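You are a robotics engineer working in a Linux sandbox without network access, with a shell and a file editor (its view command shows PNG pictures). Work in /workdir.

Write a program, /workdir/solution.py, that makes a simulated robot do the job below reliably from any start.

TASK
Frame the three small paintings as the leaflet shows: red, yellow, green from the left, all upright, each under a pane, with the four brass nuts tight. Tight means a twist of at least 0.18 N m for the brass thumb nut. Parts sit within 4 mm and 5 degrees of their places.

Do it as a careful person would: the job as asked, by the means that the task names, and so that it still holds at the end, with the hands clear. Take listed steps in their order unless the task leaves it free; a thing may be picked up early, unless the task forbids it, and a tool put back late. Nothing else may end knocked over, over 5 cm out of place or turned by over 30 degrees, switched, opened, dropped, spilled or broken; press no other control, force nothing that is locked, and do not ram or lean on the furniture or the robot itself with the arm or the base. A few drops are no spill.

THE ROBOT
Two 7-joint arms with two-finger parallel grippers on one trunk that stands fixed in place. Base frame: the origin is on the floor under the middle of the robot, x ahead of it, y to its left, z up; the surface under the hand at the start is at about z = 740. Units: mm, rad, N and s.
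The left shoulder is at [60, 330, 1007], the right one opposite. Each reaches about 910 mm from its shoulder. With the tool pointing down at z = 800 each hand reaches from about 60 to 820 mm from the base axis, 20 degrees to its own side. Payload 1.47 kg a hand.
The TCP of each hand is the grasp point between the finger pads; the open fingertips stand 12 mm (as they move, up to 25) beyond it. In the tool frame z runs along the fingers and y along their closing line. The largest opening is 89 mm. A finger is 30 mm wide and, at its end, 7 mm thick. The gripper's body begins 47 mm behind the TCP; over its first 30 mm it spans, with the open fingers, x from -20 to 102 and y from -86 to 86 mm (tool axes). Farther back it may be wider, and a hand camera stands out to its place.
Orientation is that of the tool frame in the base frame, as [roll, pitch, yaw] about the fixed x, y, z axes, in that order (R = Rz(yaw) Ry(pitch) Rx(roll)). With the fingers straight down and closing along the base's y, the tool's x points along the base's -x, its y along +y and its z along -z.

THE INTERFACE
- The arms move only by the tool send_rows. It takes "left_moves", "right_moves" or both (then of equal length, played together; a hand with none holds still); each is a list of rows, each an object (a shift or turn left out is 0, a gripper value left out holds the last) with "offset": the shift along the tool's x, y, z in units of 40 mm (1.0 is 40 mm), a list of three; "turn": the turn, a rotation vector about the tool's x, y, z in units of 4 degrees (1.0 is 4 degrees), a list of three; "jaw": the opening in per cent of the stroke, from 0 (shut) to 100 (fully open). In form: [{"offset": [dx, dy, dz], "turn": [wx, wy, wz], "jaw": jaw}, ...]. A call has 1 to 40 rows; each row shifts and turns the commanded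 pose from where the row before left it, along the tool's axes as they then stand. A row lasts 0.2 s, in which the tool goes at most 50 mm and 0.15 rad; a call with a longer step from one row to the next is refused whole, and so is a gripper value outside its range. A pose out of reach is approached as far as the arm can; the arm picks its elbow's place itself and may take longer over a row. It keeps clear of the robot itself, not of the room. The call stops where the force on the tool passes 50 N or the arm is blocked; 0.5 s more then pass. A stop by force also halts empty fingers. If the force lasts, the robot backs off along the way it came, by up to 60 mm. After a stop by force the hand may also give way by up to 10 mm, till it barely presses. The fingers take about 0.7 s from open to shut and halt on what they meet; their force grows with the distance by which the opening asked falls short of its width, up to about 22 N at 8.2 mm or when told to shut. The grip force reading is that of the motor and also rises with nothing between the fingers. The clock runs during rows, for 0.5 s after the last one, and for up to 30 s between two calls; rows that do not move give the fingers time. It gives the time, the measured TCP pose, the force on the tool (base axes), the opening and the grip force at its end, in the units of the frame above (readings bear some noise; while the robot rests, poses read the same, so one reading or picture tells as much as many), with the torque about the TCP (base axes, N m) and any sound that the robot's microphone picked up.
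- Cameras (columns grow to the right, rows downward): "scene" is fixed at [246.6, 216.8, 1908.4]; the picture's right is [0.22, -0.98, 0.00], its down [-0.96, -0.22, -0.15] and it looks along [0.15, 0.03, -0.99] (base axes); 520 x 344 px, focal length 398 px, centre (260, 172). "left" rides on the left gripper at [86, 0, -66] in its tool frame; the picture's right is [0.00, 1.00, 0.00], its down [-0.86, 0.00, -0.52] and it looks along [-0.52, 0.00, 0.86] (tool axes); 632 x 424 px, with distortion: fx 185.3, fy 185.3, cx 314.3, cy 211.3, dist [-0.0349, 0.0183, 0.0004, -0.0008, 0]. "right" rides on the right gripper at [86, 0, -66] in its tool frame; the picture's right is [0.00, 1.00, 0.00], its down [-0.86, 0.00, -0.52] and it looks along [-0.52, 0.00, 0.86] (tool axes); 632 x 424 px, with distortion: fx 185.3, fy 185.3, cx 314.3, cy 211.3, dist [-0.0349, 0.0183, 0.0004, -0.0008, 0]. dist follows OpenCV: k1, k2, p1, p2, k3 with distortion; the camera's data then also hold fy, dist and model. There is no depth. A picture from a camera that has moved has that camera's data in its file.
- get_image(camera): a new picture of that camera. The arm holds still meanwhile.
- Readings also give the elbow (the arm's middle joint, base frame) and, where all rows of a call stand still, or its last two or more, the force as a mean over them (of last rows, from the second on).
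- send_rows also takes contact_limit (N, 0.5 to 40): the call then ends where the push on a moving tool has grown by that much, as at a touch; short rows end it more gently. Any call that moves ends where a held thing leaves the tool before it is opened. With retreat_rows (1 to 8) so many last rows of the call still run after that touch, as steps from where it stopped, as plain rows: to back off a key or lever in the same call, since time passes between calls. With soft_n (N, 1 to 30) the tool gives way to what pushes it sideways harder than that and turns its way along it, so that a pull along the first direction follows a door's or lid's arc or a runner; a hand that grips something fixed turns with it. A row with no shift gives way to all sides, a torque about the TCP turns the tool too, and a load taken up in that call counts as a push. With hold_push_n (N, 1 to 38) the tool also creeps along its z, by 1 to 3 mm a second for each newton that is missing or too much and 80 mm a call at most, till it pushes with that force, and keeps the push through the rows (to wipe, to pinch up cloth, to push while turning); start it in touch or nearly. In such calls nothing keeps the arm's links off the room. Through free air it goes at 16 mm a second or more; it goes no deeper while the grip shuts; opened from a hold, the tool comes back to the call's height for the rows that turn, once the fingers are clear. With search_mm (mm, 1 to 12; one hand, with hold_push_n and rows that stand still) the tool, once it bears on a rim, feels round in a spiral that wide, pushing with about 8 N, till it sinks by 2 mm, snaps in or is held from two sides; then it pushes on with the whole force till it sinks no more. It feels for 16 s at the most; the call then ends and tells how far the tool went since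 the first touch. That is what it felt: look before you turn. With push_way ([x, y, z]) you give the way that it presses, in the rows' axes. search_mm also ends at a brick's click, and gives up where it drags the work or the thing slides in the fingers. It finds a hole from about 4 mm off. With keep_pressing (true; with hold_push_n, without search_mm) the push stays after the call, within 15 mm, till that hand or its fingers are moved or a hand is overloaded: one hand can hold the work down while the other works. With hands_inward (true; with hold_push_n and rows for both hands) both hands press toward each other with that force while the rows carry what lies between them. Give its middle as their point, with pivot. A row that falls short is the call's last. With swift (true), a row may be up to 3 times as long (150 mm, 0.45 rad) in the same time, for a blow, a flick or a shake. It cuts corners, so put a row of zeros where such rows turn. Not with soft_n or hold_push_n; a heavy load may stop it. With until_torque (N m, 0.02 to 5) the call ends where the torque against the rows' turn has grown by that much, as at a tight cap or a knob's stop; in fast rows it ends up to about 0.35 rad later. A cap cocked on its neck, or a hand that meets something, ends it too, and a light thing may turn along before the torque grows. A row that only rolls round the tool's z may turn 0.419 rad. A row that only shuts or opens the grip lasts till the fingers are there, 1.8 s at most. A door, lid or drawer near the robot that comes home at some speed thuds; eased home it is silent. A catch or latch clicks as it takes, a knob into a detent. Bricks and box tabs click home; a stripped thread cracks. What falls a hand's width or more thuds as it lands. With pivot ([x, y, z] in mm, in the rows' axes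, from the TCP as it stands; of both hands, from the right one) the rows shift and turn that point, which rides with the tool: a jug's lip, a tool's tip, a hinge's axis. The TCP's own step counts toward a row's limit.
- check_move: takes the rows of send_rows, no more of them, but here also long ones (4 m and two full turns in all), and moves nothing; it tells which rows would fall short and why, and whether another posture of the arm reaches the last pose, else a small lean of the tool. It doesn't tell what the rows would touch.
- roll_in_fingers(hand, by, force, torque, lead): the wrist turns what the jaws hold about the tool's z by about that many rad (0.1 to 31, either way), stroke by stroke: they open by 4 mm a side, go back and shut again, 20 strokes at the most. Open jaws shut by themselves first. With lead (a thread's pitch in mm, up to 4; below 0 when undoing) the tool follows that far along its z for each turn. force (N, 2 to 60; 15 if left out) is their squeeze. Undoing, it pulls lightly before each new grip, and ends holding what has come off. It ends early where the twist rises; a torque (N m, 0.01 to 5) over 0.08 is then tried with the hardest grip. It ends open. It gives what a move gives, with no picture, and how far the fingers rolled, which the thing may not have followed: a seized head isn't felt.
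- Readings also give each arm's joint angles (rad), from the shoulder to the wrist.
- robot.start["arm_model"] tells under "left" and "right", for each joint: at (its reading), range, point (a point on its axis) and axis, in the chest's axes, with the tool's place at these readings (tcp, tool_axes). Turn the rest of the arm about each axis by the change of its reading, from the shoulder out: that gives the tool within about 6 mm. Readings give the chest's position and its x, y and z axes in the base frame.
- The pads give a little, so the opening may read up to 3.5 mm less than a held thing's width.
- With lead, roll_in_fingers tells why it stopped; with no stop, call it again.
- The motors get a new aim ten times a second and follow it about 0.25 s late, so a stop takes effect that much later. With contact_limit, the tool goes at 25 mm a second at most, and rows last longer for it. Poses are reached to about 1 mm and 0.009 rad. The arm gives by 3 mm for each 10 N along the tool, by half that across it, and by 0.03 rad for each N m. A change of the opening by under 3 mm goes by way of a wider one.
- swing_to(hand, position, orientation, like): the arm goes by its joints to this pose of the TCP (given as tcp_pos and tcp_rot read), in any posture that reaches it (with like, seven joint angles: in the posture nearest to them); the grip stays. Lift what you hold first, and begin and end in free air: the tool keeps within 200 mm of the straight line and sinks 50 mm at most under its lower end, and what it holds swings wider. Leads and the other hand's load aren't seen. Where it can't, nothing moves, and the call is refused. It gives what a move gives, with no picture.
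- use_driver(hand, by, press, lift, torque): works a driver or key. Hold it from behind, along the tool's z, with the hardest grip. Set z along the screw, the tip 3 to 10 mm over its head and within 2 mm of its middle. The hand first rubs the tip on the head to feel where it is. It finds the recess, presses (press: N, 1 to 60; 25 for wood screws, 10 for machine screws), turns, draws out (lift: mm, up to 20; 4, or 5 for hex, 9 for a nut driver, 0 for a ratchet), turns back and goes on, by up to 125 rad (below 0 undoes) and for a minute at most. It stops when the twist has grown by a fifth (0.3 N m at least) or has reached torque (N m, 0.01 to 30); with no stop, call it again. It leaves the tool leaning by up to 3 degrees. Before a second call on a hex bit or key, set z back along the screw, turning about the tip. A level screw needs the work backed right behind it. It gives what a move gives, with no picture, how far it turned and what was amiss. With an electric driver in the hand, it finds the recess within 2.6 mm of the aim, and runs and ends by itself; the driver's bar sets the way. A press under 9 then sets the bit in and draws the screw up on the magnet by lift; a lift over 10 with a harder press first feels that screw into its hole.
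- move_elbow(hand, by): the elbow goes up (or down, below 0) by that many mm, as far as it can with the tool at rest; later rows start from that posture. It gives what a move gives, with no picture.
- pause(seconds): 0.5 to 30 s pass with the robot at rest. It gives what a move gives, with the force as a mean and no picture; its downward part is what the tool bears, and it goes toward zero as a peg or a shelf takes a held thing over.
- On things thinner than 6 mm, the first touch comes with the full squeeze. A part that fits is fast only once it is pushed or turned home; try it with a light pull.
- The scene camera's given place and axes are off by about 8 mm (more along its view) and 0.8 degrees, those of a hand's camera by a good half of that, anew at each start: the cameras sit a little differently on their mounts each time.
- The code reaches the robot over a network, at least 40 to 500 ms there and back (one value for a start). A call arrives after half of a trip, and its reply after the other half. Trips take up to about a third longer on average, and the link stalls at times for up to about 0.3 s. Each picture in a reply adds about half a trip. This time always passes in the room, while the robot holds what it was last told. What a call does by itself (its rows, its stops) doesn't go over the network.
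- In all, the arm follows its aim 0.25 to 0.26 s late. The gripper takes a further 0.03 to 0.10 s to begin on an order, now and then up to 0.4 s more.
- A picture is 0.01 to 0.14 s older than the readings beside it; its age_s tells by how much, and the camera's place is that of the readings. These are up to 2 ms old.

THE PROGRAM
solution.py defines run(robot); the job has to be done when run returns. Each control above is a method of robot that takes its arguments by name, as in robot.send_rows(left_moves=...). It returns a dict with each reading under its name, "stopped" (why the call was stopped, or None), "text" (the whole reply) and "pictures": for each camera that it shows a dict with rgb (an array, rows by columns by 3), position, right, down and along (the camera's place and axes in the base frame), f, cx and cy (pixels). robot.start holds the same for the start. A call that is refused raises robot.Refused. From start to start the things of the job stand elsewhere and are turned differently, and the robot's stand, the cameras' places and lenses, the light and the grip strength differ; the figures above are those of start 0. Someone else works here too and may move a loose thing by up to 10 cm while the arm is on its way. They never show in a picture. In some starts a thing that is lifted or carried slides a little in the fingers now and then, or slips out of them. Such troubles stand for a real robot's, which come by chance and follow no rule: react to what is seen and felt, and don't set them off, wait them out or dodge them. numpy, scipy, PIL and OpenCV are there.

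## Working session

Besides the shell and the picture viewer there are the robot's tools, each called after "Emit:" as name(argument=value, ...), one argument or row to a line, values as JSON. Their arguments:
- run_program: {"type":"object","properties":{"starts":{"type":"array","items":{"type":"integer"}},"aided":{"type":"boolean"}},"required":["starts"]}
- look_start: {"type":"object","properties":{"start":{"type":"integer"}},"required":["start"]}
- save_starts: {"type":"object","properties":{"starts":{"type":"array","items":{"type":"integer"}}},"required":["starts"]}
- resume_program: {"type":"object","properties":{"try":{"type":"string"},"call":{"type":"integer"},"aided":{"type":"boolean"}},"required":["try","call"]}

Start 0 reads:
clock: 0.0
left_tcp_pos: [409.6, 215.8, 1039.3]
left_tcp_rot: [-3.142, 0.0, 3.142]
left_wrist_force: [1.1, 0.5, 0.1]
left_torque: [0.0, 0.01, -0.01]
left_width: 88.7
left_gripper_force: 0.1
left_joint angles: [0.656, -0.396, -0.284, 2.204, -0.112, 1.319, -2.719]
left_elbow: [17.1, 380.6, 1294.5]
right_tcp_pos: [419.4, -196.1, 1085.2]
right_tcp_rot: [-3.142, 0.0, 3.141]
right_wrist_force: [-0.5, 0.2, 0.8]
right_torque: [-0.05, -0.02, 0.01]
right_width: 88.7
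right_gripper_force: 0.1
right_joint angles: [1.415, -0.522, -0.803, 2.012, -0.368, 1.513, -2.436]
right_elbow: [80.8, -447.9, 1280.1]
chest position: [-0.1, 0.0, 1007.0]
chest axes: [[1.0, 0.0004, 0.0], [-0.0004, 1.0, 0.0], [0.0, 0.0, 1.0]]
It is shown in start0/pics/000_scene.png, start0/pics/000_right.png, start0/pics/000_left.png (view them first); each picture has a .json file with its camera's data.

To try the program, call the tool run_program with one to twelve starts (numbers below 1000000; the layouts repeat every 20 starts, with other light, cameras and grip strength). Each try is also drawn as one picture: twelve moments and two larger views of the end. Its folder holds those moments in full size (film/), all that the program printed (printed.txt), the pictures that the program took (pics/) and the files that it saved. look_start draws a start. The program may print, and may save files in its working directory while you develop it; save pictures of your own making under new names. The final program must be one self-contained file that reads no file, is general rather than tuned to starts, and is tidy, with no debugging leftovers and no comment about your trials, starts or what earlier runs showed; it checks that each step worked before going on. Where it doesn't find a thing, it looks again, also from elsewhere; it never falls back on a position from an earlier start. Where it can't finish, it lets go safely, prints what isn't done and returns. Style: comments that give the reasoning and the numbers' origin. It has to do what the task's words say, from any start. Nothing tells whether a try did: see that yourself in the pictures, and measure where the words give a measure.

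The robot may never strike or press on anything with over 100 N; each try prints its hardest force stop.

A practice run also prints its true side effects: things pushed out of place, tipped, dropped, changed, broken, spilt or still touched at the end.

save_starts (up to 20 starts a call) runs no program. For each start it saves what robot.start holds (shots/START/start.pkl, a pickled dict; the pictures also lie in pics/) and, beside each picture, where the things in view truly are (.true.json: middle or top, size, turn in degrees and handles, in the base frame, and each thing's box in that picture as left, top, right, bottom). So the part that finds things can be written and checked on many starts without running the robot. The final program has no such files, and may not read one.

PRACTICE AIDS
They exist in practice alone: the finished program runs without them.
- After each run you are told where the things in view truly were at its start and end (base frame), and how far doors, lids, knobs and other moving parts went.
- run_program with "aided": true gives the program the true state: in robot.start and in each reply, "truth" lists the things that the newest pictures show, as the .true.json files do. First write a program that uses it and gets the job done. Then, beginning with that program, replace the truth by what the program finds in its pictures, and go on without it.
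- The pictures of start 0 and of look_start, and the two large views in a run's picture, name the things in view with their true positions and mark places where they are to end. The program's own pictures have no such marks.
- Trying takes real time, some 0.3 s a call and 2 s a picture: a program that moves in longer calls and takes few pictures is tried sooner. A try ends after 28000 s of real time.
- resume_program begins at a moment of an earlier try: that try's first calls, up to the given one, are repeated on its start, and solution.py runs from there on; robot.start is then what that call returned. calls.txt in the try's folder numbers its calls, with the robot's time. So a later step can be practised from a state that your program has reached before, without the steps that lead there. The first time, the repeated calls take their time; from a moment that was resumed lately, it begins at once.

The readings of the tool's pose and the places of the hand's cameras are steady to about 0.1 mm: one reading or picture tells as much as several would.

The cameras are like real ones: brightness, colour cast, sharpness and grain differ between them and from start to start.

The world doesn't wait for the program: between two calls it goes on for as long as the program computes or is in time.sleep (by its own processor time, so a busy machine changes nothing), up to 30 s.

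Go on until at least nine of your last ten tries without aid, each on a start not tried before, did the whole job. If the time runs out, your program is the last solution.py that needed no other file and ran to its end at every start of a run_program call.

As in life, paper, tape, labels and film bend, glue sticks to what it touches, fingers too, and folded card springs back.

```bash
cd /workdir; ls -laR . | head -50; cat start0/pics/*.json; nproc; free -g; python3 -c "import cv2, numpy, scipy; print(cv2.__version__, numpy.__version__, scipy.__version__)"
```

```text
.:
total 16
drwxr-xr-x  4 agent agent 4096 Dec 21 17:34 .
drwxr-xr-x 22 root  root  4096 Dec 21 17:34 ..
drwxr-xr-x  2 agent agent 4096 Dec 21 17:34 pics
drwxr-xr-x  3 agent agent 4096 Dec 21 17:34 start0

./pics:
total 8
drwxr-xr-x 2 agent agent 4096 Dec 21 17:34 .
drwxr-xr-x 4 agent agent 4096 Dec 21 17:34 ..

./start0:
total 12
drwxr-xr-x 3 agent agent 4096 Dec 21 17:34 .
drwxr-xr-x 4 agent agent 4096 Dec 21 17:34 ..
drwxr-xr-x 2 agent agent 4096 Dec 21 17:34 pics

./start0/pics:
total 1028
drwxr-xr-x 2 agent agent   4096 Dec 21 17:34 .
drwxr-xr-x 3 agent agent   4096 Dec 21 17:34 ..
-rw-r--r-- 1 agent agent    271 Jan  1  1970 000_left.json
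-rw-r--r-- 1 agent agent 376054 Jan  1  1970 000_left.png
-rw-r--r-- 1 agent agent    274 Jan  1  1970 000_right.json
-rw-r--r-- 1 agent agent 352204 Jan  1  1970 000_right.png
-rw-r--r-- 1 agent agent    195 Jan  1  1970 000_scene.json
-rw-r--r-- 1 agent agent 299917 Jan  1  1970 000_scene.png
{"position": [322.1, 214.8, 1105.8], "right": [0.0003, 1.0, 0.0002], "down": [0.8559, -0.0004, 0.5172], "along": [0.5172, 0.0001, -0.8559], "f": 185.3, "cx": 314.3, "cy": 211.3, "fy": 185.3, "dist": [-0.0349, 0.0183, 0.0004, -0.0008, 0], "model": "radial", "age_s": 0.02}{"position": [332.6, -195.8, 1151.5], "right": [0.0008, 1.0, 0.0003], "down": [0.8555, -0.0008, 0.5179], "along": [0.5179, -0.0001, -0.8555], "f": 185.3, "cx": 314.3, "cy": 211.3, "fy": 185.3, "dist": [-0.0349, 0.0183, 0.0004, -0.0008, 0], "model": "radial", "age_s": 0.043}{"position": [246.6, 216.8, 1908.4], "right": [0.2177, -0.976, 0.0], "down": [-0.9647, -0.2152, -0.1519], "along": [0.1482, 0.0331, -0.9884], "f": 397.5, "cx": 260.0, "cy": 172.0, "age_s": 0.039}2
               total        used        free      shared  buff/cache   available
Mem:               3           0           3           0           0           3
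Swap:              0           0           0
4.12.0 2.3.5 1.16.1
```

View /workdir/start0/pics/000_scene.png

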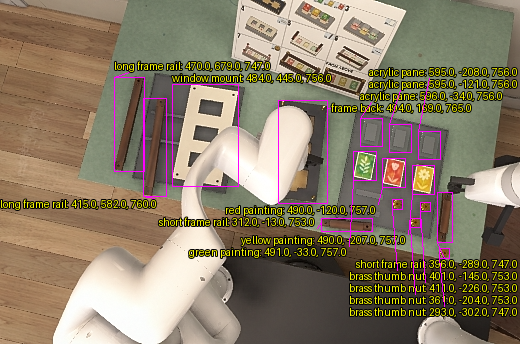

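View /workdir/start0/pics/000_right.png

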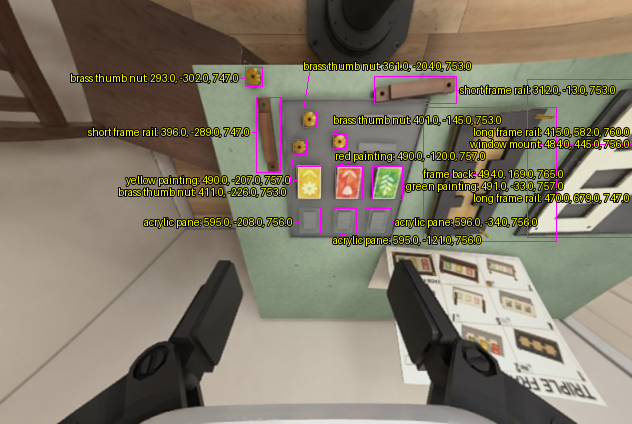

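View /workdir/start0/pics/000_left.png

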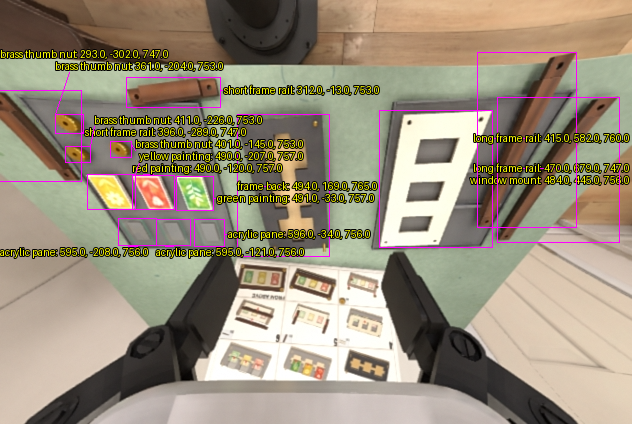

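Emit:
save_starts(
  starts=[0,1,2,3,4,5,6,7,8,9,10,11,12,13,14,15,16,17,18,19],
)

```text
shots/0: start.pkl, pics/000_scene.true.json, pics/000_right.true.json, pics/000_left.true.json
shots/1: start.pkl, pics/000_scene.true.json, pics/000_right.true.json, pics/000_left.true.json
shots/2: start.pkl, pics/000_scene.true.json, pics/000_right.true.json, pics/000_left.true.json
shots/3: start.pkl, pics/000_scene.true.json, pics/000_right.true.json, pics/000_left.true.json
shots/4: start.pkl, pics/000_scene.true.json, pics/000_right.true.json, pics/000_left.true.json
shots/5: start.pkl, pics/000_scene.true.json, pics/000_right.true.json, pics/000_left.true.json
shots/6: start.pkl, pics/000_scene.true.json, pics/000_right.true.json, pics/000_left.true.json
shots/7: start.pkl, pics/000_scene.true.json, pics/000_right.true.json, pics/000_left.true.json
shots/8: start.pkl, pics/000_scene.true.json, pics/000_right.true.json, pics/000_left.true.json
shots/9: start.pkl, pics/000_scene.true.json, pics/000_right.true.json, pics/000_left.true.json
shots/10: start.pkl, pics/000_scene.true.json, pics/000_right.true.json, pics/000_left.true.json
shots/11: start.pkl, pics/000_scene.true.json, pics/000_right.true.json, pics/000_left.true.json
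shots/12: start.pkl, pics/000_scene.true.json, pics/000_right.true.json, pics/000_left.true.json
shots/13: start.pkl, pics/000_scene.true.json, pics/000_right.true.json, pics/000_left.true.json
shots/14: start.pkl, pics/000_scene.true.json, pics/000_right.true.json, pics/000_left.true.json
shots/15: start.pkl, pics/000_scene.true.json, pics/000_right.true.json, pics/000_left.true.json
shots/16: start.pkl, pics/000_scene.true.json, pics/000_right.true.json, pics/000_left.true.json
shots/17: start.pkl, pics/000_scene.true.json, pics/000_right.true.json, pics/000_left.true.json
shots/18: start.pkl, pics/000_scene.true.json, pics/000_right.true.json, pics/000_left.true.json
shots/19: start.pkl, pics/000_scene.true.json, pics/000_right.true.json, pics/000_left.true.json
```

Emit:
look_start(
  start=1,
)

```text
clock: 0.0
left_tcp_pos: [447.1, 119.0, 1029.7]
left_tcp_rot: [3.142, 0.0, -3.141]
left_wrist_force: [0.6, 0.0, -0.7]
left_torque: [-0.04, 0.0, 0.01]
left_width: 88.9
left_gripper_force: 0.0
left_joint angles: [0.716, -0.129, -0.202, 1.998, -0.028, 1.269, -2.62]
left_elbow: [77.5, 329.3, 1301.4]
right_tcp_pos: [412.4, -209.9, 1071.2]
right_tcp_rot: [-3.142, 0.0, 3.141]
right_wrist_force: [0.3, 0.6, 0.0]
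right_torque: [0.03, 0.01, -0.02]
right_width: 88.9
right_gripper_force: 0.1
right_joint angles: [1.384, -0.578, -0.791, 2.082, -0.4, 1.496, -2.428]
right_elbow: [70.0, -464.2, 1268.8]
chest position: [-0.1, -0.1, 1007.0]
chest axes: [[1.0, 0.0004, 0.0], [-0.0004, 1.0, 0.0], [0.0, 0.0, 1.0]]
pictures: runs/002_start1/pics/000_scene.png, runs/002_start1/pics/000_right.png, runs/002_start1/pics/000_left.png
```

```bash
cd /workdir; ls shots/0 shots/0/pics; cat shots/0/pics/000_scene.true.json; echo; python3 -c "
import pickle
d=pickle.load(open('shots/0/start.pkl','rb'))
for k,v in d.items():
    if k=='pictures':
        for c,p in v.items(): print(c,{a:(b if a!='rgb' else b.shape) for a,b in p.items()})
    else: print(k,':',v)
"
```

```text
shots/0:
pics
start.pkl

shots/0/pics:
000_left.json
000_left.png
000_left.true.json
000_right.json
000_right.png
000_right.true.json
000_scene.json
000_scene.png
000_scene.true.json
{"time_s": 0.0, "things": [{"name": "frame back", "centre": [494.0, 169.0, 765.0], "size": [290.0, 144.0, 50.0], "yaw": -175.0, "tilt": 0, "foot_top_z": [740.0, 790.0], "box": [278, 100, 327, 203]}, {"name": "red painting", "centre": [490.0, -120.0, 757.0], "size": [52.0, 76.0, 6.0], "yaw": -91.0, "tilt": 0, "foot_top_z": [754.0, 760.0], "box": [382, 158, 405, 187]}, {"name": "acrylic pane", "centre": [596.0, -34.0, 756.0], "size": [52.0, 76.0, 4.0], "yaw": -91.0, "tilt": 0, "foot_top_z": [754.0, 758.0], "box": [360, 118, 382, 146]}, {"name": "yellow painting", "centre": [490.0, -207.0, 757.0], "size": [52.0, 76.0, 6.0], "yaw": -91.0, "tilt": 0, "foot_top_z": [754.0, 760.0], "box": [412, 165, 434, 194]}, {"name": "acrylic pane", "centre": [595.0, -121.0, 756.0], "size": [52.0, 76.0, 4.0], "yaw": -91.0, "tilt": 0, "foot_top_z": [754.0, 758.0], "box": [389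, 124, 411, 152]}, {"name": "green painting", "centre": [491.0, -33.0, 757.0], "size": [52.0, 76.0, 6.0], "yaw": -91.0, "tilt": 0, "foot_top_z": [754.0, 760.0], "box": [353, 151, 376, 180]}, {"name": "acrylic pane", "centre": [595.0, -208.0, 756.0], "size": [52.0, 76.0, 4.0], "yaw": -91.0, "tilt": 0, "foot_top_z": [754.0, 758.0], "box": [418, 131, 440, 159]}, {"name": "window mount", "centre": [484.0, 445.0, 756.0], "size": [290.0, 144.0, 4.0], "yaw": 3.0, "tilt": 0, "foot_top_z": [754.0, 758.0], "box": [172, 84, 238, 186]}, {"name": "short frame rail", "centre": [312.0, -13.0, 753.0], "size": [144.0, 24.0, 14.0], "yaw": 97.0, "tilt": 17, "foot_top_z": [740.0, 766.0], "box": [321, 218, 372, 231]}, {"name": "long frame rail", "centre": [470.0, 679.0, 747.0], "size": [290.0, 24.0, 14.0], "yaw": 2.0, "tilt": 0, "foot_top_z": [740.0, 754.0], "box": [114, 77, 144, 171]}, {"name": "short frame rail", "centre": [396.0, -289.0, 747.0], "size": [144.0, 24.0, 14.0], "yaw": 2.0, "tilt": 0, "foot_top_z": [740.0, 754.0], "box": [437, 192, 452, 242]}, {"name": "long frame rail", "centre": [415.0, 582.0, 760.0], "size": [290.0, 24.0, 14.0], "yaw": 6.0, "tilt": 2, "foot_top_z": [749.0, 772.0], "box": [143, 98, 166, 196]}, {"name": "brass thumb nut", "centre": [401.0, -145.0, 753.0], "size": [26.0, 25.0, 14.0], "yaw": -78.0, "tilt": 0, "foot_top_z": [746.0, 760.0], "box": [392, 199, 402, 209]}, {"name": "brass thumb nut", "centre": [411.0, -226.0, 753.0], "size": [26.0, 25.0, 14.0], "yaw": 89.0, "tilt": 0, "foot_top_z": [746.0, 760.0], "box": [420, 202, 430, 211]}, {"name": "brass thumb nut", "centre": [361.0, -204.0, 753.0], "size": [26.0, 25.0, 14.0], "yaw": -68.0, "tilt": 0, "foot_top_z": [746.0, 760.0], "box": [410, 218, 420, 227]}, {"name": "brass thumb nut", "centre": [293.0, -302.0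, 747.0], "size": [26.0, 25.0, 14.0], "yaw": 44.0, "tilt": 0, "foot_top_z": [740.0, 754.0], "box": [439, 248, 449, 258]}]}
stopped : None
text : clock: 0.0
left_tcp_pos: [409.6, 215.8, 1039.3]
left_tcp_rot: [-3.142, 0.0, 3.142]
left_wrist_force: [1.1, 0.5, 0.1]
left_torque: [0.0, 0.01, -0.01]
left_width: 88.7
left_gripper_force: 0.1
left_joint angles: [0.656, -0.396, -0.284, 2.204, -0.112, 1.319, -2.719]
left_elbow: [17.1, 380.6, 1294.5]
right_tcp_pos: [419.4, -196.1, 1085.2]
right_tcp_rot: [-3.142, 0.0, 3.141]
right_wrist_force: [-0.5, 0.2, 0.8]
right_torque: [-0.05, -0.02, 0.01]
right_width: 88.7
right_gripper_force: 0.1
right_joint angles: [1.415, -0.522, -0.803, 2.012, -0.368, 1.513, -2.436]
right_elbow: [80.8, -447.9, 1280.1]
chest position: [-0.1, 0.0, 1007.0]
chest axes: [[1.0, 0.0004, 0.0], [-0.0004, 1.0, 0.0], [0.0, 0.0, 1.0]]
clock : 0.0
left_tcp_pos : [409.6, 215.8, 1039.3]
left_tcp_rot : [-3.142, 0.0, 3.142]
left_wrist_force : [1.1, 0.5, 0.1]
left_torque : [0.0, 0.01, -0.01]
left_width : 88.7
left_gripper_force : 0.1
left_joint angles : [0.656, -0.396, -0.284, 2.204, -0.112, 1.319, -2.719]
left_elbow : [17.1, 380.6, 1294.5]
right_tcp_pos : [419.4, -196.1, 1085.2]
right_tcp_rot : [-3.142, 0.0, 3.141]
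right_wrist_force : [-0.5, 0.2, 0.8]
right_torque : [-0.05, -0.02, 0.01]
right_width : 88.7
right_gripper_force : 0.1
right_joint angles : [1.415, -0.522, -0.803, 2.012, -0.368, 1.513, -2.436]
right_elbow : [80.8, -447.9, 1280.1]
chest position : [-0.1, 0.0, 1007.0]
chest axes : [[1.0, 0.0004, 0.0], [-0.0004, 1.0, 0.0], [0.0, 0.0, 1.0]]
scene {'position': array([ 246.6,  216.8, 1908.4]), 'right': array([ 0.2177, -0.976 ,  0.    ]), 'down': array([-0.9647, -0.2152, -0.1519]), 'along': array([ 0.1482,  0.0331, -0.9884]), 'f': 397.5, 'cx': 260.0, 'cy': 172.0, 'age_s': 0.039, 'rgb': (344, 520, 3)}
right {'position': array([ 332.6, -195.8, 1151.5]), 'right': array([8.e-04, 1.e+00, 3.e-04]), 'down': array([ 8.555e-01, -8.000e-04,  5.179e-01]), 'along': array([ 5.179e-01, -1.000e-04, -8.555e-01]), 'f': 185.3, 'cx': 314.3, 'cy': 211.3, 'fy': 185.3, 'dist': array([-0.0349,  0.0183,  0.0004, -0.0008,  0.    ]), 'model': 'radial', 'age_s': 0.043, 'rgb': (424, 632, 3)}
left {'position': array([ 322.1,  214.8, 1105.8]), 'right': array([3.e-04, 1.e+00, 2.e-04]), 'down': array([ 8.559e-01, -4.000e-04,  5.172e-01]), 'along': array([ 5.172e-01,  1.000e-04, -8.559e-01]), 'f': 185.3, 'cx': 314.3, 'cy': 211.3, 'fy': 185.3, 'dist': array([-0.0349,  0.0183,  0.0004, -0.0008,  0.    ]), 'model': 'radial', 'age_s': 0.02, 'rgb': (424, 632, 3)}
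arm_model : {'left': {'at': [0.65624, -0.39532, -0.28397, 2.20522, -0.1117, 1.31895, -2.7201], 'range': [[-3.05433, 3.05433], [-2.02458, 2.05949], [-3.05433, 3.05433], [-0.05236, 3.15905], [-3.05433, 3.05433], [-1.65806, 3.10669], [-3.05433, 3.05433]], 'point': [[60.0, 330.0, 0.0], [60.0, 330.0, 0.0], [-29.4, 398.9, 270.4], [16.4, 382.1, 289.8], [340.2, 246.6, 279.1], [340.2, 246.6, 279.1], [409.6, 215.5, 182.1]], 'axis': [[0.0, 0.0, -1.0], [0.6102, 0.7922, 0.0], [0.3051, -0.235, -0.9229], [0.3809, 0.9183, -0.1079], [-0.8839, 0.3959, 0.2492], [0.4088, 0.9126, 0.0], [-0.0001, 0.0001, 1.0]], 'slides': [False, False, False, False, False, False, False], 'tcp': [409.6, 215.5, 32.3], 'tool_axes': [[-1.0, -0.0004, -0.0001], [-0.0004, 1.0, -0.0001], [0.0001, -0.0001, -1.0]]}, 'right': {'at': [1.41546, -0.52168, -0.80303, 2.01167, -0.36792, 1.51337, -2.43596], 'range': [[-3.05433, 3.05433], [-2.02458, 2.05949], [-3.05433, 3.05433], [-0.05236, 3.15905], [-3.05433, 3.05433], [-1.65806, 3.10669], [-3.05433, 3.05433]], 'point': [[60.0, -330.0, 0.0], [60.0, -330.0, 0.0], [37.4, -474.3, 254.0], [79.6, -448.9, 272.2], [361.1, -245.6, 324.9], [361.1, -245.6, 324.9], [419.0, -196.3, 227.9]], 'axis': [[0.0, 0.0, 1.0], [-0.988, 0.1547, 0.0], [-0.0771, -0.4924, 0.867], [-0.5897, 0.7237, 0.3585], [0.7599, 0.6475, -0.057], [-0.6486, 0.7611, -0.0005], [0.0007, -0.0001, -1.0]], 'slides': [False, False, False, False, False, False, False], 'tcp': [419.1, -196.3, 78.1], 'tool_axes': [[-1.0, -0.0001, -0.0007], [-0.0001, 1.0, -0.0001], [0.0007, -0.0001, -1.0]]}}
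```

View /workdir/runs/002_start1/pics/000_scene.png

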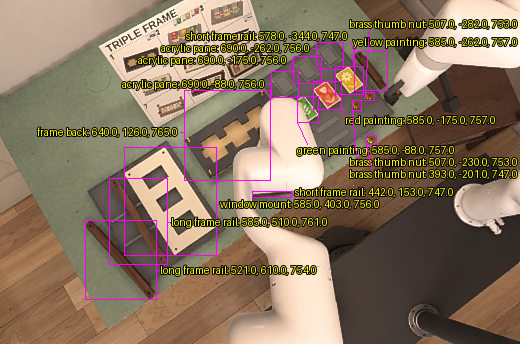

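```bash
cd /workdir; mkdir -p dev view; cat > dev/tile.py <<'E'
import pickle, numpy as np, cv2, json
for part in range(4):
    ims=[]
    for s in range(part*5,part*5+5):
        d=pickle.load(open(f'shots/{s}/start.pkl','rb'))
        row=[]
        for c in ['scene','left','right']:
            im=d['pictures'][c]['rgb'][:,:,::-1]
            im=cv2.resize(im,(632,424))
            cv2.putText(im,f'{s} {c}',(5,20),0,0.7,(0,0,255),2)
            row.append(im)
        ims.append(np.hstack(row))
    cv2.imwrite(f'view/tile{part}.png',np.vstack(ims))
for s in range(20):
    th={}
    print('--- start',s)
    seen=[]
    for c in ['scene','left','right']:
        for t in json.load(open(f'shots/{s}/pics/000_{c}.true.json'))['things']:
            k=(t['name'],tuple(t['centre']))
            if k not in seen:
                seen.append(k); th[k]=t
    for k in sorted(th):
        t=th[k]
        print('  %-18s'%t['name'],[int(v) for v in t['centre']],int(t['yaw']),t['tilt'],[int(v) for v in t['foot_top_z']], {a:b for a,b in t.items() if a not in('name','centre','yaw','tilt','foot_top_z','box','size')} or '')
E
python3 dev/tile.py
```

```text
--- start 0
  acrylic pane       [595, -208, 756] -91 0 [754, 758] 
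  acrylic pane       [595, -121, 756] -91 0 [754, 758] 
  acrylic pane       [596, -34, 756] -91 0 [754, 758] 
  brass thumb nut    [293, -302, 747] 44 0 [740, 754] 
  brass thumb nut    [361, -204, 753] -68 0 [746, 760] 
  brass thumb nut    [401, -145, 753] -78 0 [746, 760] 
  brass thumb nut    [411, -226, 753] 89 0 [746, 760] 
  frame back         [494, 169, 765] -175 0 [740, 790] 
  green painting     [491, -33, 757] -91 0 [754, 760] 
  long frame rail    [415, 582, 760] 6 2 [749, 772] 
  long frame rail    [470, 679, 747] 2 0 [740, 754] 
  red painting       [490, -120, 757] -91 0 [754, 760] 
  short frame rail   [312, -13, 753] 97 17 [740, 766] 
  short frame rail   [396, -289, 747] 2 0 [740, 754] 
  window mount       [484, 445, 756] 3 0 [754, 758] 
  yellow painting    [490, -207, 757] -91 0 [754, 760] 
--- start 1
  acrylic pane       [690, -262, 756] -90 0 [754, 758] 
  acrylic pane       [690, -175, 756] -90 0 [754, 758] 
  acrylic pane       [690, -88, 756] -90 0 [754, 758] 
  brass thumb nut    [393, -201, 747] -42 0 [740, 754] 
  brass thumb nut    [469, -358, 747] 131 0 [740, 754] 
  brass thumb nut    [507, -282, 753] 90 0 [746, 760] 
  brass thumb nut    [507, -230, 753] 90 0 [746, 760] 
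  frame back         [640, 126, 765] -90 0 [740, 790] 
  green painting     [585, -88, 757] -90 0 [754, 760] 
  long frame rail    [521, 610, 754] 11 12 [739, 769] 
  long frame rail    [585, 510, 761] 0 0 [754, 768] 
  red painting       [585, -175, 757] -90 0 [754, 760] 
  short frame rail   [442, 153, 747] 61 0 [740, 754] 
  short frame rail   [578, -344, 747] -2 0 [740, 754] 
  window mount       [585, 403, 756] 0 0 [754, 758] 
  yellow painting    [585, -262, 757] -90 0 [754, 760] 
--- start 2
  acrylic pane       [590, -262, 756] -90 0 [754, 758] 
  acrylic pane       [590, -175, 756] -90 0 [754, 758] 
  acrylic pane       [590, -88, 756] -90 0 [754, 758] 
  brass thumb nut    [308, -350, 747] -108 0 [740, 754] 
  brass thumb nut    [334, -211, 753] 2 3 [746, 761] 
  brass thumb nut    [376, -386, 747] -159 0 [740, 754] 
  brass thumb nut    [407, -230, 753] 90 0 [746, 760] 
  frame back         [447, 140, 765] 159 0 [740, 790] 
  green painting     [485, -88, 757] -90 0 [754, 760] 
  long frame rail    [443, 522, 761] -170 0 [754, 768] 
  long frame rail    [499, 617, 753] -9 8 [739, 767] 
  red painting       [485, -175, 757] -90 0 [754, 760] 
  short frame rail   [333, -82, 757] -92 0 [750, 764] 
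  short frame rail   [407, -120, 757] -90 0 [750, 764] 
  window mount       [489, 395, 756] 5 0 [754, 758] 
  yellow painting    [485, -262, 757] -90 0 [754, 760] 
--- start 3
  acrylic pane       [740, -262, 756] -90 0 [754, 758] 
  acrylic pane       [740, -175, 756] -90 0 [754, 758] 
  acrylic pane       [740, -88, 756] -90 0 [754, 758] 
  brass thumb nut    [457, -264, 747] -25 0 [740, 754] 
  brass thumb nut    [529, -295, 753] -155 0 [746, 760] 
  brass thumb nut    [557, -230, 753] 90 0 [746, 760] 
  brass thumb nut    [673, -397, 747] 94 0 [740, 754] 
  frame back         [587, 112, 765] 16 0 [740, 790] 
  green painting     [635, -88, 757] -90 0 [754, 760] 
  long frame rail    [637, 512, 761] -3 0 [754, 768] 
  long frame rail    [649, 627, 753] -17 8 [739, 766] 
  red painting       [635, -175, 757] -90 0 [754, 760] 
  short frame rail   [481, -82, 757] 86 0 [750, 764] 
  short frame rail   [557, -120, 757] -90 0 [750, 764] 
  window mount       [632, 405, 756] -3 0 [754, 758] 
  yellow painting    [635, -262, 757] -90 0 [754, 760] 
--- start 4
  acrylic pane       [590, -312, 756] -90 0 [754, 758] 
  acrylic pane       [590, -225, 756] -90 0 [754, 758] 
  acrylic pane       [590, -138, 756] -90 0 [754, 758] 
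  brass thumb nut    [305, -312, 747] -40 0 [740, 754] 
  brass thumb nut    [325, -375, 750] -16 23 [737, 762] 
  brass thumb nut    [407, -280, 753] 90 0 [746, 760] 
  brass thumb nut    [533, -400, 747] 1 0 [740, 754] 
  frame back         [442, 128, 765] 14 0 [740, 790] 
  green painting     [485, -138, 757] -90 0 [754, 760] 
  long frame rail    [412, 447, 761] 2 2 [749, 772] 
  long frame rail    [531, 589, 747] -3 0 [740, 754] 
  red painting       [485, -225, 757] -90 0 [754, 760] 
  short frame rail   [357, -118, 757] -96 0 [750, 764] 
  short frame rail   [467, -36, 747] 158 0 [740, 754] 
  window mount       [471, 344, 756] 2 0 [754, 758] 
  yellow painting    [485, -312, 757] -90 0 [754, 760] 
--- start 5
  acrylic pane       [690, -262, 756] -90 0 [754, 758] 
  acrylic pane       [690, -175, 756] -90 0 [754, 758] 
  acrylic pane       [690, -88, 756] -90 0 [754, 758] 
  brass thumb nut    [390, -316, 747] 90 0 [740, 754] 
  brass thumb nut    [455, -230, 753] 90 0 [746, 760] 
  brass thumb nut    [490, -367, 747] -99 0 [740, 754] 
  brass thumb nut    [507, -230, 753] 90 0 [746, 760] 
  frame back         [561, 125, 765] -32 0 [740, 790] 
  green painting     [585, -88, 757] -90 0 [754, 760] 
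  long frame rail    [577, 600, 756] 162 14 [739, 773] 
  long frame rail    [579, 506, 761] -3 0 [754, 768] 
  red painting       [585, -175, 757] -90 0 [754, 760] 
  short frame rail   [455, -120, 757] -90 0 [750, 764] 
  short frame rail   [507, -120, 757] -90 0 [750, 764] 
  window mount       [574, 399, 756] -3 0 [754, 758] 
  yellow painting    [585, -262, 757] -90 0 [754, 760] 
--- start 6
  acrylic pane       [690, -262, 756] -90 0 [754, 758] 
  acrylic pane       [690, -175, 756] -90 0 [754, 758] 
  acrylic pane       [690, -88, 756] -90 0 [754, 758] 
  brass thumb nut    [455, -282, 753] 90 0 [746, 760] 
  brass thumb nut    [455, -230, 753] 90 0 [746, 760] 
  brass thumb nut    [507, -282, 753] 90 0 [746, 760] 
  brass thumb nut    [507, -230, 753] 90 0 [746, 760] 
  frame back         [546, 94, 765] 176 0 [740, 790] 
  green painting     [585, -88, 757] -90 0 [754, 760] 
  long frame rail    [567, 652, 747] 22 0 [740, 754] 
  long frame rail    [649, 543, 760] 1 2 [748, 771] 
  red painting       [585, -175, 757] -90 0 [754, 760] 
  short frame rail   [455, -130, 757] -76 0 [750, 764] 
  short frame rail   [538, -365, 752] 136 5 [740, 765] 
  window mount       [568, 399, 756] 3 0 [754, 758] 
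  yellow painting    [585, -262, 757] -90 0 [754, 760] 
--- start 7
  acrylic pane       [638, -175, 756] -88 0 [754, 758] 
  acrylic pane       [641, -262, 756] -88 0 [754, 758] 
  acrylic pane       [644, -349, 756] -88 0 [754, 758] 
  brass thumb nut    [408, -326, 753] 92 0 [746, 760] 
  brass thumb nut    [449, -484, 747] -167 0 [740, 754] 
  brass thumb nut    [460, -324, 753] 92 0 [746, 760] 
  brass thumb nut    [565, -473, 747] 86 0 [740, 754] 
  frame back         [575, 40, 765] -90 0 [740, 790] 
  green painting     [533, -179, 757] -88 0 [754, 760] 
  long frame rail    [500, 540, 747] 6 0 [740, 754] 
  long frame rail    [600, 437, 760] 12 2 [749, 772] 
  red painting       [536, -266, 757] -88 0 [754, 760] 
  short frame rail   [354, -147, 752] -91 28 [740, 764] 
  short frame rail   [405, 46, 747] -5 0 [740, 754] 
  window mount       [540, 296, 756] 0 0 [754, 758] 
  yellow painting    [539, -353, 757] -88 0 [754, 760] 
--- start 8
  acrylic pane       [622, 3, 756] -88 0 [754, 758] 
  acrylic pane       [626, -84, 756] -88 0 [754, 758] 
  acrylic pane       [630, -171, 756] -88 0 [754, 758] 
  brass thumb nut    [400, -162, 753] -153 0 [746, 760] 
  brass thumb nut    [440, -358, 747] -62 0 [740, 754] 
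  brass thumb nut    [445, -147, 753] 92 0 [746, 760] 
  brass thumb nut    [494, -284, 747] -43 0 [740, 754] 
  frame back         [533, 194, 765] 14 0 [740, 790] 
  green painting     [517, -1, 757] -88 0 [754, 760] 
  long frame rail    [496, 695, 747] -165 0 [740, 754] 
  long frame rail    [535, 555, 761] -2 0 [754, 768] 
  red painting       [521, -88, 757] -88 0 [754, 760] 
  short frame rail   [337, -59, 747] -90 0 [740, 754] 
  short frame rail   [417, -13, 757] -64 0 [750, 764] 
  window mount       [531, 449, 756] -2 0 [754, 758] 
  yellow painting    [525, -175, 757] -88 0 [754, 760] 
--- start 9
  acrylic pane       [590, -212, 756] -90 0 [754, 758] 
  acrylic pane       [590, -125, 756] -90 0 [754, 758] 
  acrylic pane       [590, -38, 756] -90 0 [754, 758] 
  brass thumb nut    [307, -306, 747] -142 0 [740, 754] 
  brass thumb nut    [309, -184, 750] -162 23 [737, 763] 
  brass thumb nut    [370, -189, 753] -13 0 [746, 760] 
  brass thumb nut    [407, -252, 753] -61 3 [745, 761] 
  frame back         [541, 183, 765] -91 0 [740, 790] 
  green painting     [485, -38, 757] -90 0 [754, 760] 
  long frame rail    [448, 671, 754] 27 6 [739, 769] 
  long frame rail    [484, 559, 761] -1 0 [754, 768] 
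  red painting       [485, -125, 757] -90 0 [754, 760] 
  short frame rail   [326, 115, 747] 72 0 [740, 754] 
  short frame rail   [407, -70, 757] -90 0 [750, 764] 
  window mount       [483, 452, 756] -1 0 [754, 758] 
  yellow painting    [485, -212, 757] -90 0 [754, 760] 
--- start 10
  acrylic pane       [740, -362, 756] -90 0 [754, 758] 
  acrylic pane       [740, -275, 756] -90 0 [754, 758] 
  acrylic pane       [740, -188, 756] -90 0 [754, 758] 
  brass thumb nut    [442, -336, 747] -57 0 [740, 754] 
  brass thumb nut    [505, -330, 753] 90 0 [746, 760] 
  brass thumb nut    [557, -382, 753] 90 0 [746, 760] 
  brass thumb nut    [557, -330, 753] 90 0 [746, 760] 
  frame back         [656, 113, 765] -4 0 [740, 790] 
  green painting     [635, -188, 757] -90 0 [754, 760] 
  long frame rail    [473, 109, 752] 90 3 [739, 766] 
  long frame rail    [635, 462, 761] 0 0 [754, 768] 
  red painting       [635, -275, 757] -90 0 [754, 760] 
  short frame rail   [546, -434, 747] -1 0 [740, 754] 
  short frame rail   [672, -99, 753] 150 7 [740, 765] 
  window mount       [635, 303, 756] 0 0 [754, 758] 
  yellow painting    [635, -362, 757] -90 0 [754, 760] 
--- start 11
  acrylic pane       [745, -258, 756] -92 0 [754, 758] 
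  acrylic pane       [747, -171, 756] -92 0 [754, 758] 
  acrylic pane       [750, -84, 756] -92 0 [754, 758] 
  brass thumb nut    [464, -236, 750] 161 22 [737, 762] 
  brass thumb nut    [535, -369, 747] -51 0 [740, 754] 
  brass thumb nut    [563, -221, 753] 88 0 [746, 760] 
  brass thumb nut    [652, -382, 747] -5 0 [740, 754] 
  frame back         [635, 176, 765] -4 0 [740, 790] 
  green painting     [645, -81, 757] -92 0 [754, 760] 
  long frame rail    [633, 554, 761] 4 0 [754, 768] 
  long frame rail    [683, 609, 747] -174 0 [740, 754] 
  red painting       [643, -168, 757] -92 0 [754, 760] 
  short frame rail   [460, -111, 747] 87 0 [740, 754] 
  short frame rail   [564, -74, 757] 93 0 [750, 764] 
  window mount       [643, 395, 756] 4 0 [754, 758] 
  yellow painting    [640, -255, 757] -92 0 [754, 760] 
--- start 12
  acrylic pane       [640, -162, 756] -90 0 [754, 758] 
  acrylic pane       [640, -75, 756] -90 0 [754, 758] 
  acrylic pane       [640, 12, 756] -90 0 [754, 758] 
  brass thumb nut    [357, -192, 747] 175 0 [740, 754] 
  brass thumb nut    [385, -148, 753] 178 3 [746, 761] 
  brass thumb nut    [443, -172, 753] 155 0 [746, 760] 
  brass thumb nut    [511, -299, 747] -24 0 [740, 754] 
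  frame back         [573, 234, 765] -84 0 [740, 790] 
  green painting     [535, 12, 757] -90 0 [754, 760] 
  long frame rail    [551, 595, 761] 179 0 [754, 768] 
  long frame rail    [598, 713, 747] 178 0 [740, 754] 
  red painting       [535, -75, 757] -90 0 [754, 760] 
  short frame rail   [393, -279, 747] -32 0 [740, 754] 
  short frame rail   [403, 220, 747] 139 0 [740, 754] 
  window mount       [535, 503, 756] 0 0 [754, 758] 
  yellow painting    [535, -162, 757] -90 0 [754, 760] 
--- start 13
  acrylic pane       [690, -212, 756] -90 0 [754, 758] 
  acrylic pane       [690, -125, 756] -90 0 [754, 758] 
  acrylic pane       [690, -38, 756] -90 0 [754, 758] 
  brass thumb nut    [393, -199, 747] 73 0 [740, 754] 
  brass thumb nut    [421, -275, 750] 69 23 [737, 763] 
  brass thumb nut    [500, -319, 747] 91 0 [740, 754] 
  brass thumb nut    [507, -180, 753] 90 0 [746, 760] 
  frame back         [626, 187, 765] -91 0 [740, 790] 
  green painting     [585, -38, 757] -90 0 [754, 760] 
  long frame rail    [540, 696, 748] -16 2 [740, 757] 
  long frame rail    [575, 561, 761] 3 0 [754, 768] 
  red painting       [585, -125, 757] -90 0 [754, 760] 
  short frame rail   [466, -54, 757] -80 9 [746, 768] 
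  short frame rail   [479, 123, 747] 102 0 [740, 754] 
  window mount       [580, 455, 756] 3 0 [754, 758] 
  yellow painting    [585, -212, 757] -90 0 [754, 760] 
--- start 14
  acrylic pane       [590, -262, 756] -90 0 [754, 758] 
  acrylic pane       [590, -175, 756] -90 0 [754, 758] 
  acrylic pane       [590, -88, 756] -90 0 [754, 758] 
  brass thumb nut    [355, -230, 753] 90 0 [746, 760] 
  brass thumb nut    [357, -358, 747] -17 0 [740, 754] 
  brass thumb nut    [407, -282, 753] 90 0 [746, 760] 
  brass thumb nut    [414, -195, 753] 5 0 [746, 760] 
  frame back         [539, 140, 765] 101 0 [740, 790] 
  green painting     [485, -88, 757] -90 0 [754, 760] 
  long frame rail    [492, 512, 761] 0 0 [754, 768] 
  long frame rail    [555, 575, 760] -6 2 [749, 772] 
  red painting       [485, -175, 757] -90 0 [754, 760] 
  short frame rail   [355, -120, 757] -90 0 [750, 764] 
  short frame rail   [492, -344, 747] -178 0 [740, 754] 
  window mount       [492, 405, 756] 0 0 [754, 758] 
  yellow painting    [485, -262, 757] -90 0 [754, 760] 
--- start 15
  acrylic pane       [740, -162, 756] -90 0 [754, 758] 
  acrylic pane       [740, -75, 756] -90 0 [754, 758] 
  acrylic pane       [740, 12, 756] -90 0 [754, 758] 
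  brass thumb nut    [443, -90, 747] 77 0 [740, 754] 
  brass thumb nut    [557, -130, 753] 90 0 [746, 760] 
  brass thumb nut    [596, -226, 750] -146 23 [737, 763] 
  brass thumb nut    [661, -284, 747] -45 0 [740, 754] 
  frame back         [572, 240, 765] -91 0 [740, 790] 
  green painting     [635, 12, 757] -90 0 [754, 760] 
  long frame rail    [625, 612, 761] 1 0 [754, 768] 
  long frame rail    [713, 686, 759] -7 12 [750, 769] 
  red painting       [635, -75, 757] -90 0 [754, 760] 
  short frame rail   [457, 95, 752] 93 32 [740, 765] 
  short frame rail   [557, -20, 757] -90 0 [750, 764] 
  window mount       [627, 505, 756] 1 0 [754, 758] 
  yellow painting    [635, -162, 757] -90 0 [754, 760] 
--- start 16
  acrylic pane       [524, -50, 756] -88 0 [754, 758] 
  acrylic pane       [527, -137, 756] -88 0 [754, 758] 
  acrylic pane       [530, -224, 756] -88 0 [754, 758] 
  brass thumb nut    [255, -305, 747] -85 0 [740, 754] 
  brass thumb nut    [294, -200, 753] 92 0 [746, 760] 
  brass thumb nut    [346, -199, 753] 92 0 [746, 760] 
  brass thumb nut    [348, -251, 753] 92 0 [746, 760] 
  frame back         [454, 109, 765] -179 0 [740, 790] 
  green painting     [420, -54, 757] -88 0 [754, 760] 
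  long frame rail    [422, 560, 761] -2 0 [754, 768] 
  long frame rail    [469, 643, 747] -178 0 [740, 754] 
  red painting       [423, -141, 757] -88 0 [754, 760] 
  short frame rail   [318, -369, 747] -166 0 [740, 754] 
  short frame rail   [343, -89, 757] -88 0 [750, 764] 
  window mount       [416, 401, 756] -2 0 [754, 758] 
  yellow painting    [425, -228, 757] -88 0 [754, 760] 
--- start 17
  acrylic pane       [536, -66, 756] -88 0 [754, 758] 
  acrylic pane       [539, -153, 756] -88 0 [754, 758] 
  acrylic pane       [542, -240, 756] -88 0 [754, 758] 
  brass thumb nut    [313, -205, 753] -79 0 [746, 760] 
  brass thumb nut    [358, -214, 753] 92 0 [746, 760] 
  brass thumb nut    [372, -391, 747] 61 0 [740, 754] 
  brass thumb nut    [459, -343, 747] 30 0 [740, 754] 
  frame back         [439, 204, 765] -174 0 [740, 790] 
  green painting     [431, -70, 757] -88 0 [754, 760] 
  long frame rail    [435, 510, 761] 0 0 [754, 768] 
  long frame rail    [465, 641, 747] -9 0 [740, 754] 
  red painting       [434, -157, 757] -88 0 [754, 760] 
  short frame rail   [354, -104, 757] -88 0 [750, 764] 
  short frame rail   [377, 24, 747] 176 0 [740, 754] 
  window mount       [435, 403, 756] 0 0 [754, 758] 
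  yellow painting    [437, -244, 757] -88 0 [754, 760] 
--- start 18
  acrylic pane       [640, -262, 756] -90 0 [754, 758] 
  acrylic pane       [640, -175, 756] -90 0 [754, 758] 
  acrylic pane       [640, -88, 756] -90 0 [754, 758] 
  brass thumb nut    [345, -361, 747] 114 0 [740, 754] 
  brass thumb nut    [405, -230, 753] 90 0 [746, 760] 
  brass thumb nut    [457, -230, 753] 90 0 [746, 760] 
  brass thumb nut    [458, -295, 753] 37 0 [746, 760] 
  frame back         [571, 127, 765] -91 0 [740, 790] 
  green painting     [535, -88, 757] -90 0 [754, 760] 
  long frame rail    [491, 619, 747] -179 0 [740, 754] 
  long frame rail    [531, 552, 761] -1 0 [754, 768] 
  red painting       [535, -175, 757] -90 0 [754, 760] 
  short frame rail   [397, 156, 747] -39 0 [740, 754] 
  short frame rail   [400, -331, 755] -92 7 [740, 770] 
  window mount       [527, 393, 756] -1 0 [754, 758] 
  yellow painting    [535, -262, 757] -90 0 [754, 760] 
--- start 19
  acrylic pane       [640, -262, 756] -90 0 [754, 758] 
  acrylic pane       [640, -175, 756] -90 0 [754, 758] 
  acrylic pane       [640, -88, 756] -90 0 [754, 758] 
  brass thumb nut    [340, -227, 747] -77 0 [740, 754] 
  brass thumb nut    [380, -359, 747] 135 0 [740, 754] 
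  brass thumb nut    [404, -300, 753] 128 3 [746, 761] 
  brass thumb nut    [457, -230, 753] 90 0 [746, 760] 
  frame back         [624, 141, 765] -96 0 [740, 790] 
  green painting     [535, -88, 757] -90 0 [754, 760] 
  long frame rail    [535, 510, 761] 0 0 [754, 768] 
  long frame rail    [546, 641, 753] 28 5 [739, 767] 
  red painting       [535, -175, 757] -90 0 [754, 760] 
  short frame rail   [397, 71, 747] 121 0 [740, 754] 
  short frame rail   [399, -92, 757] -177 0 [750, 764] 
  window mount       [535, 403, 756] 0 0 [754, 758] 
  yellow painting    [535, -262, 757] -90 0 [754, 760] 
```

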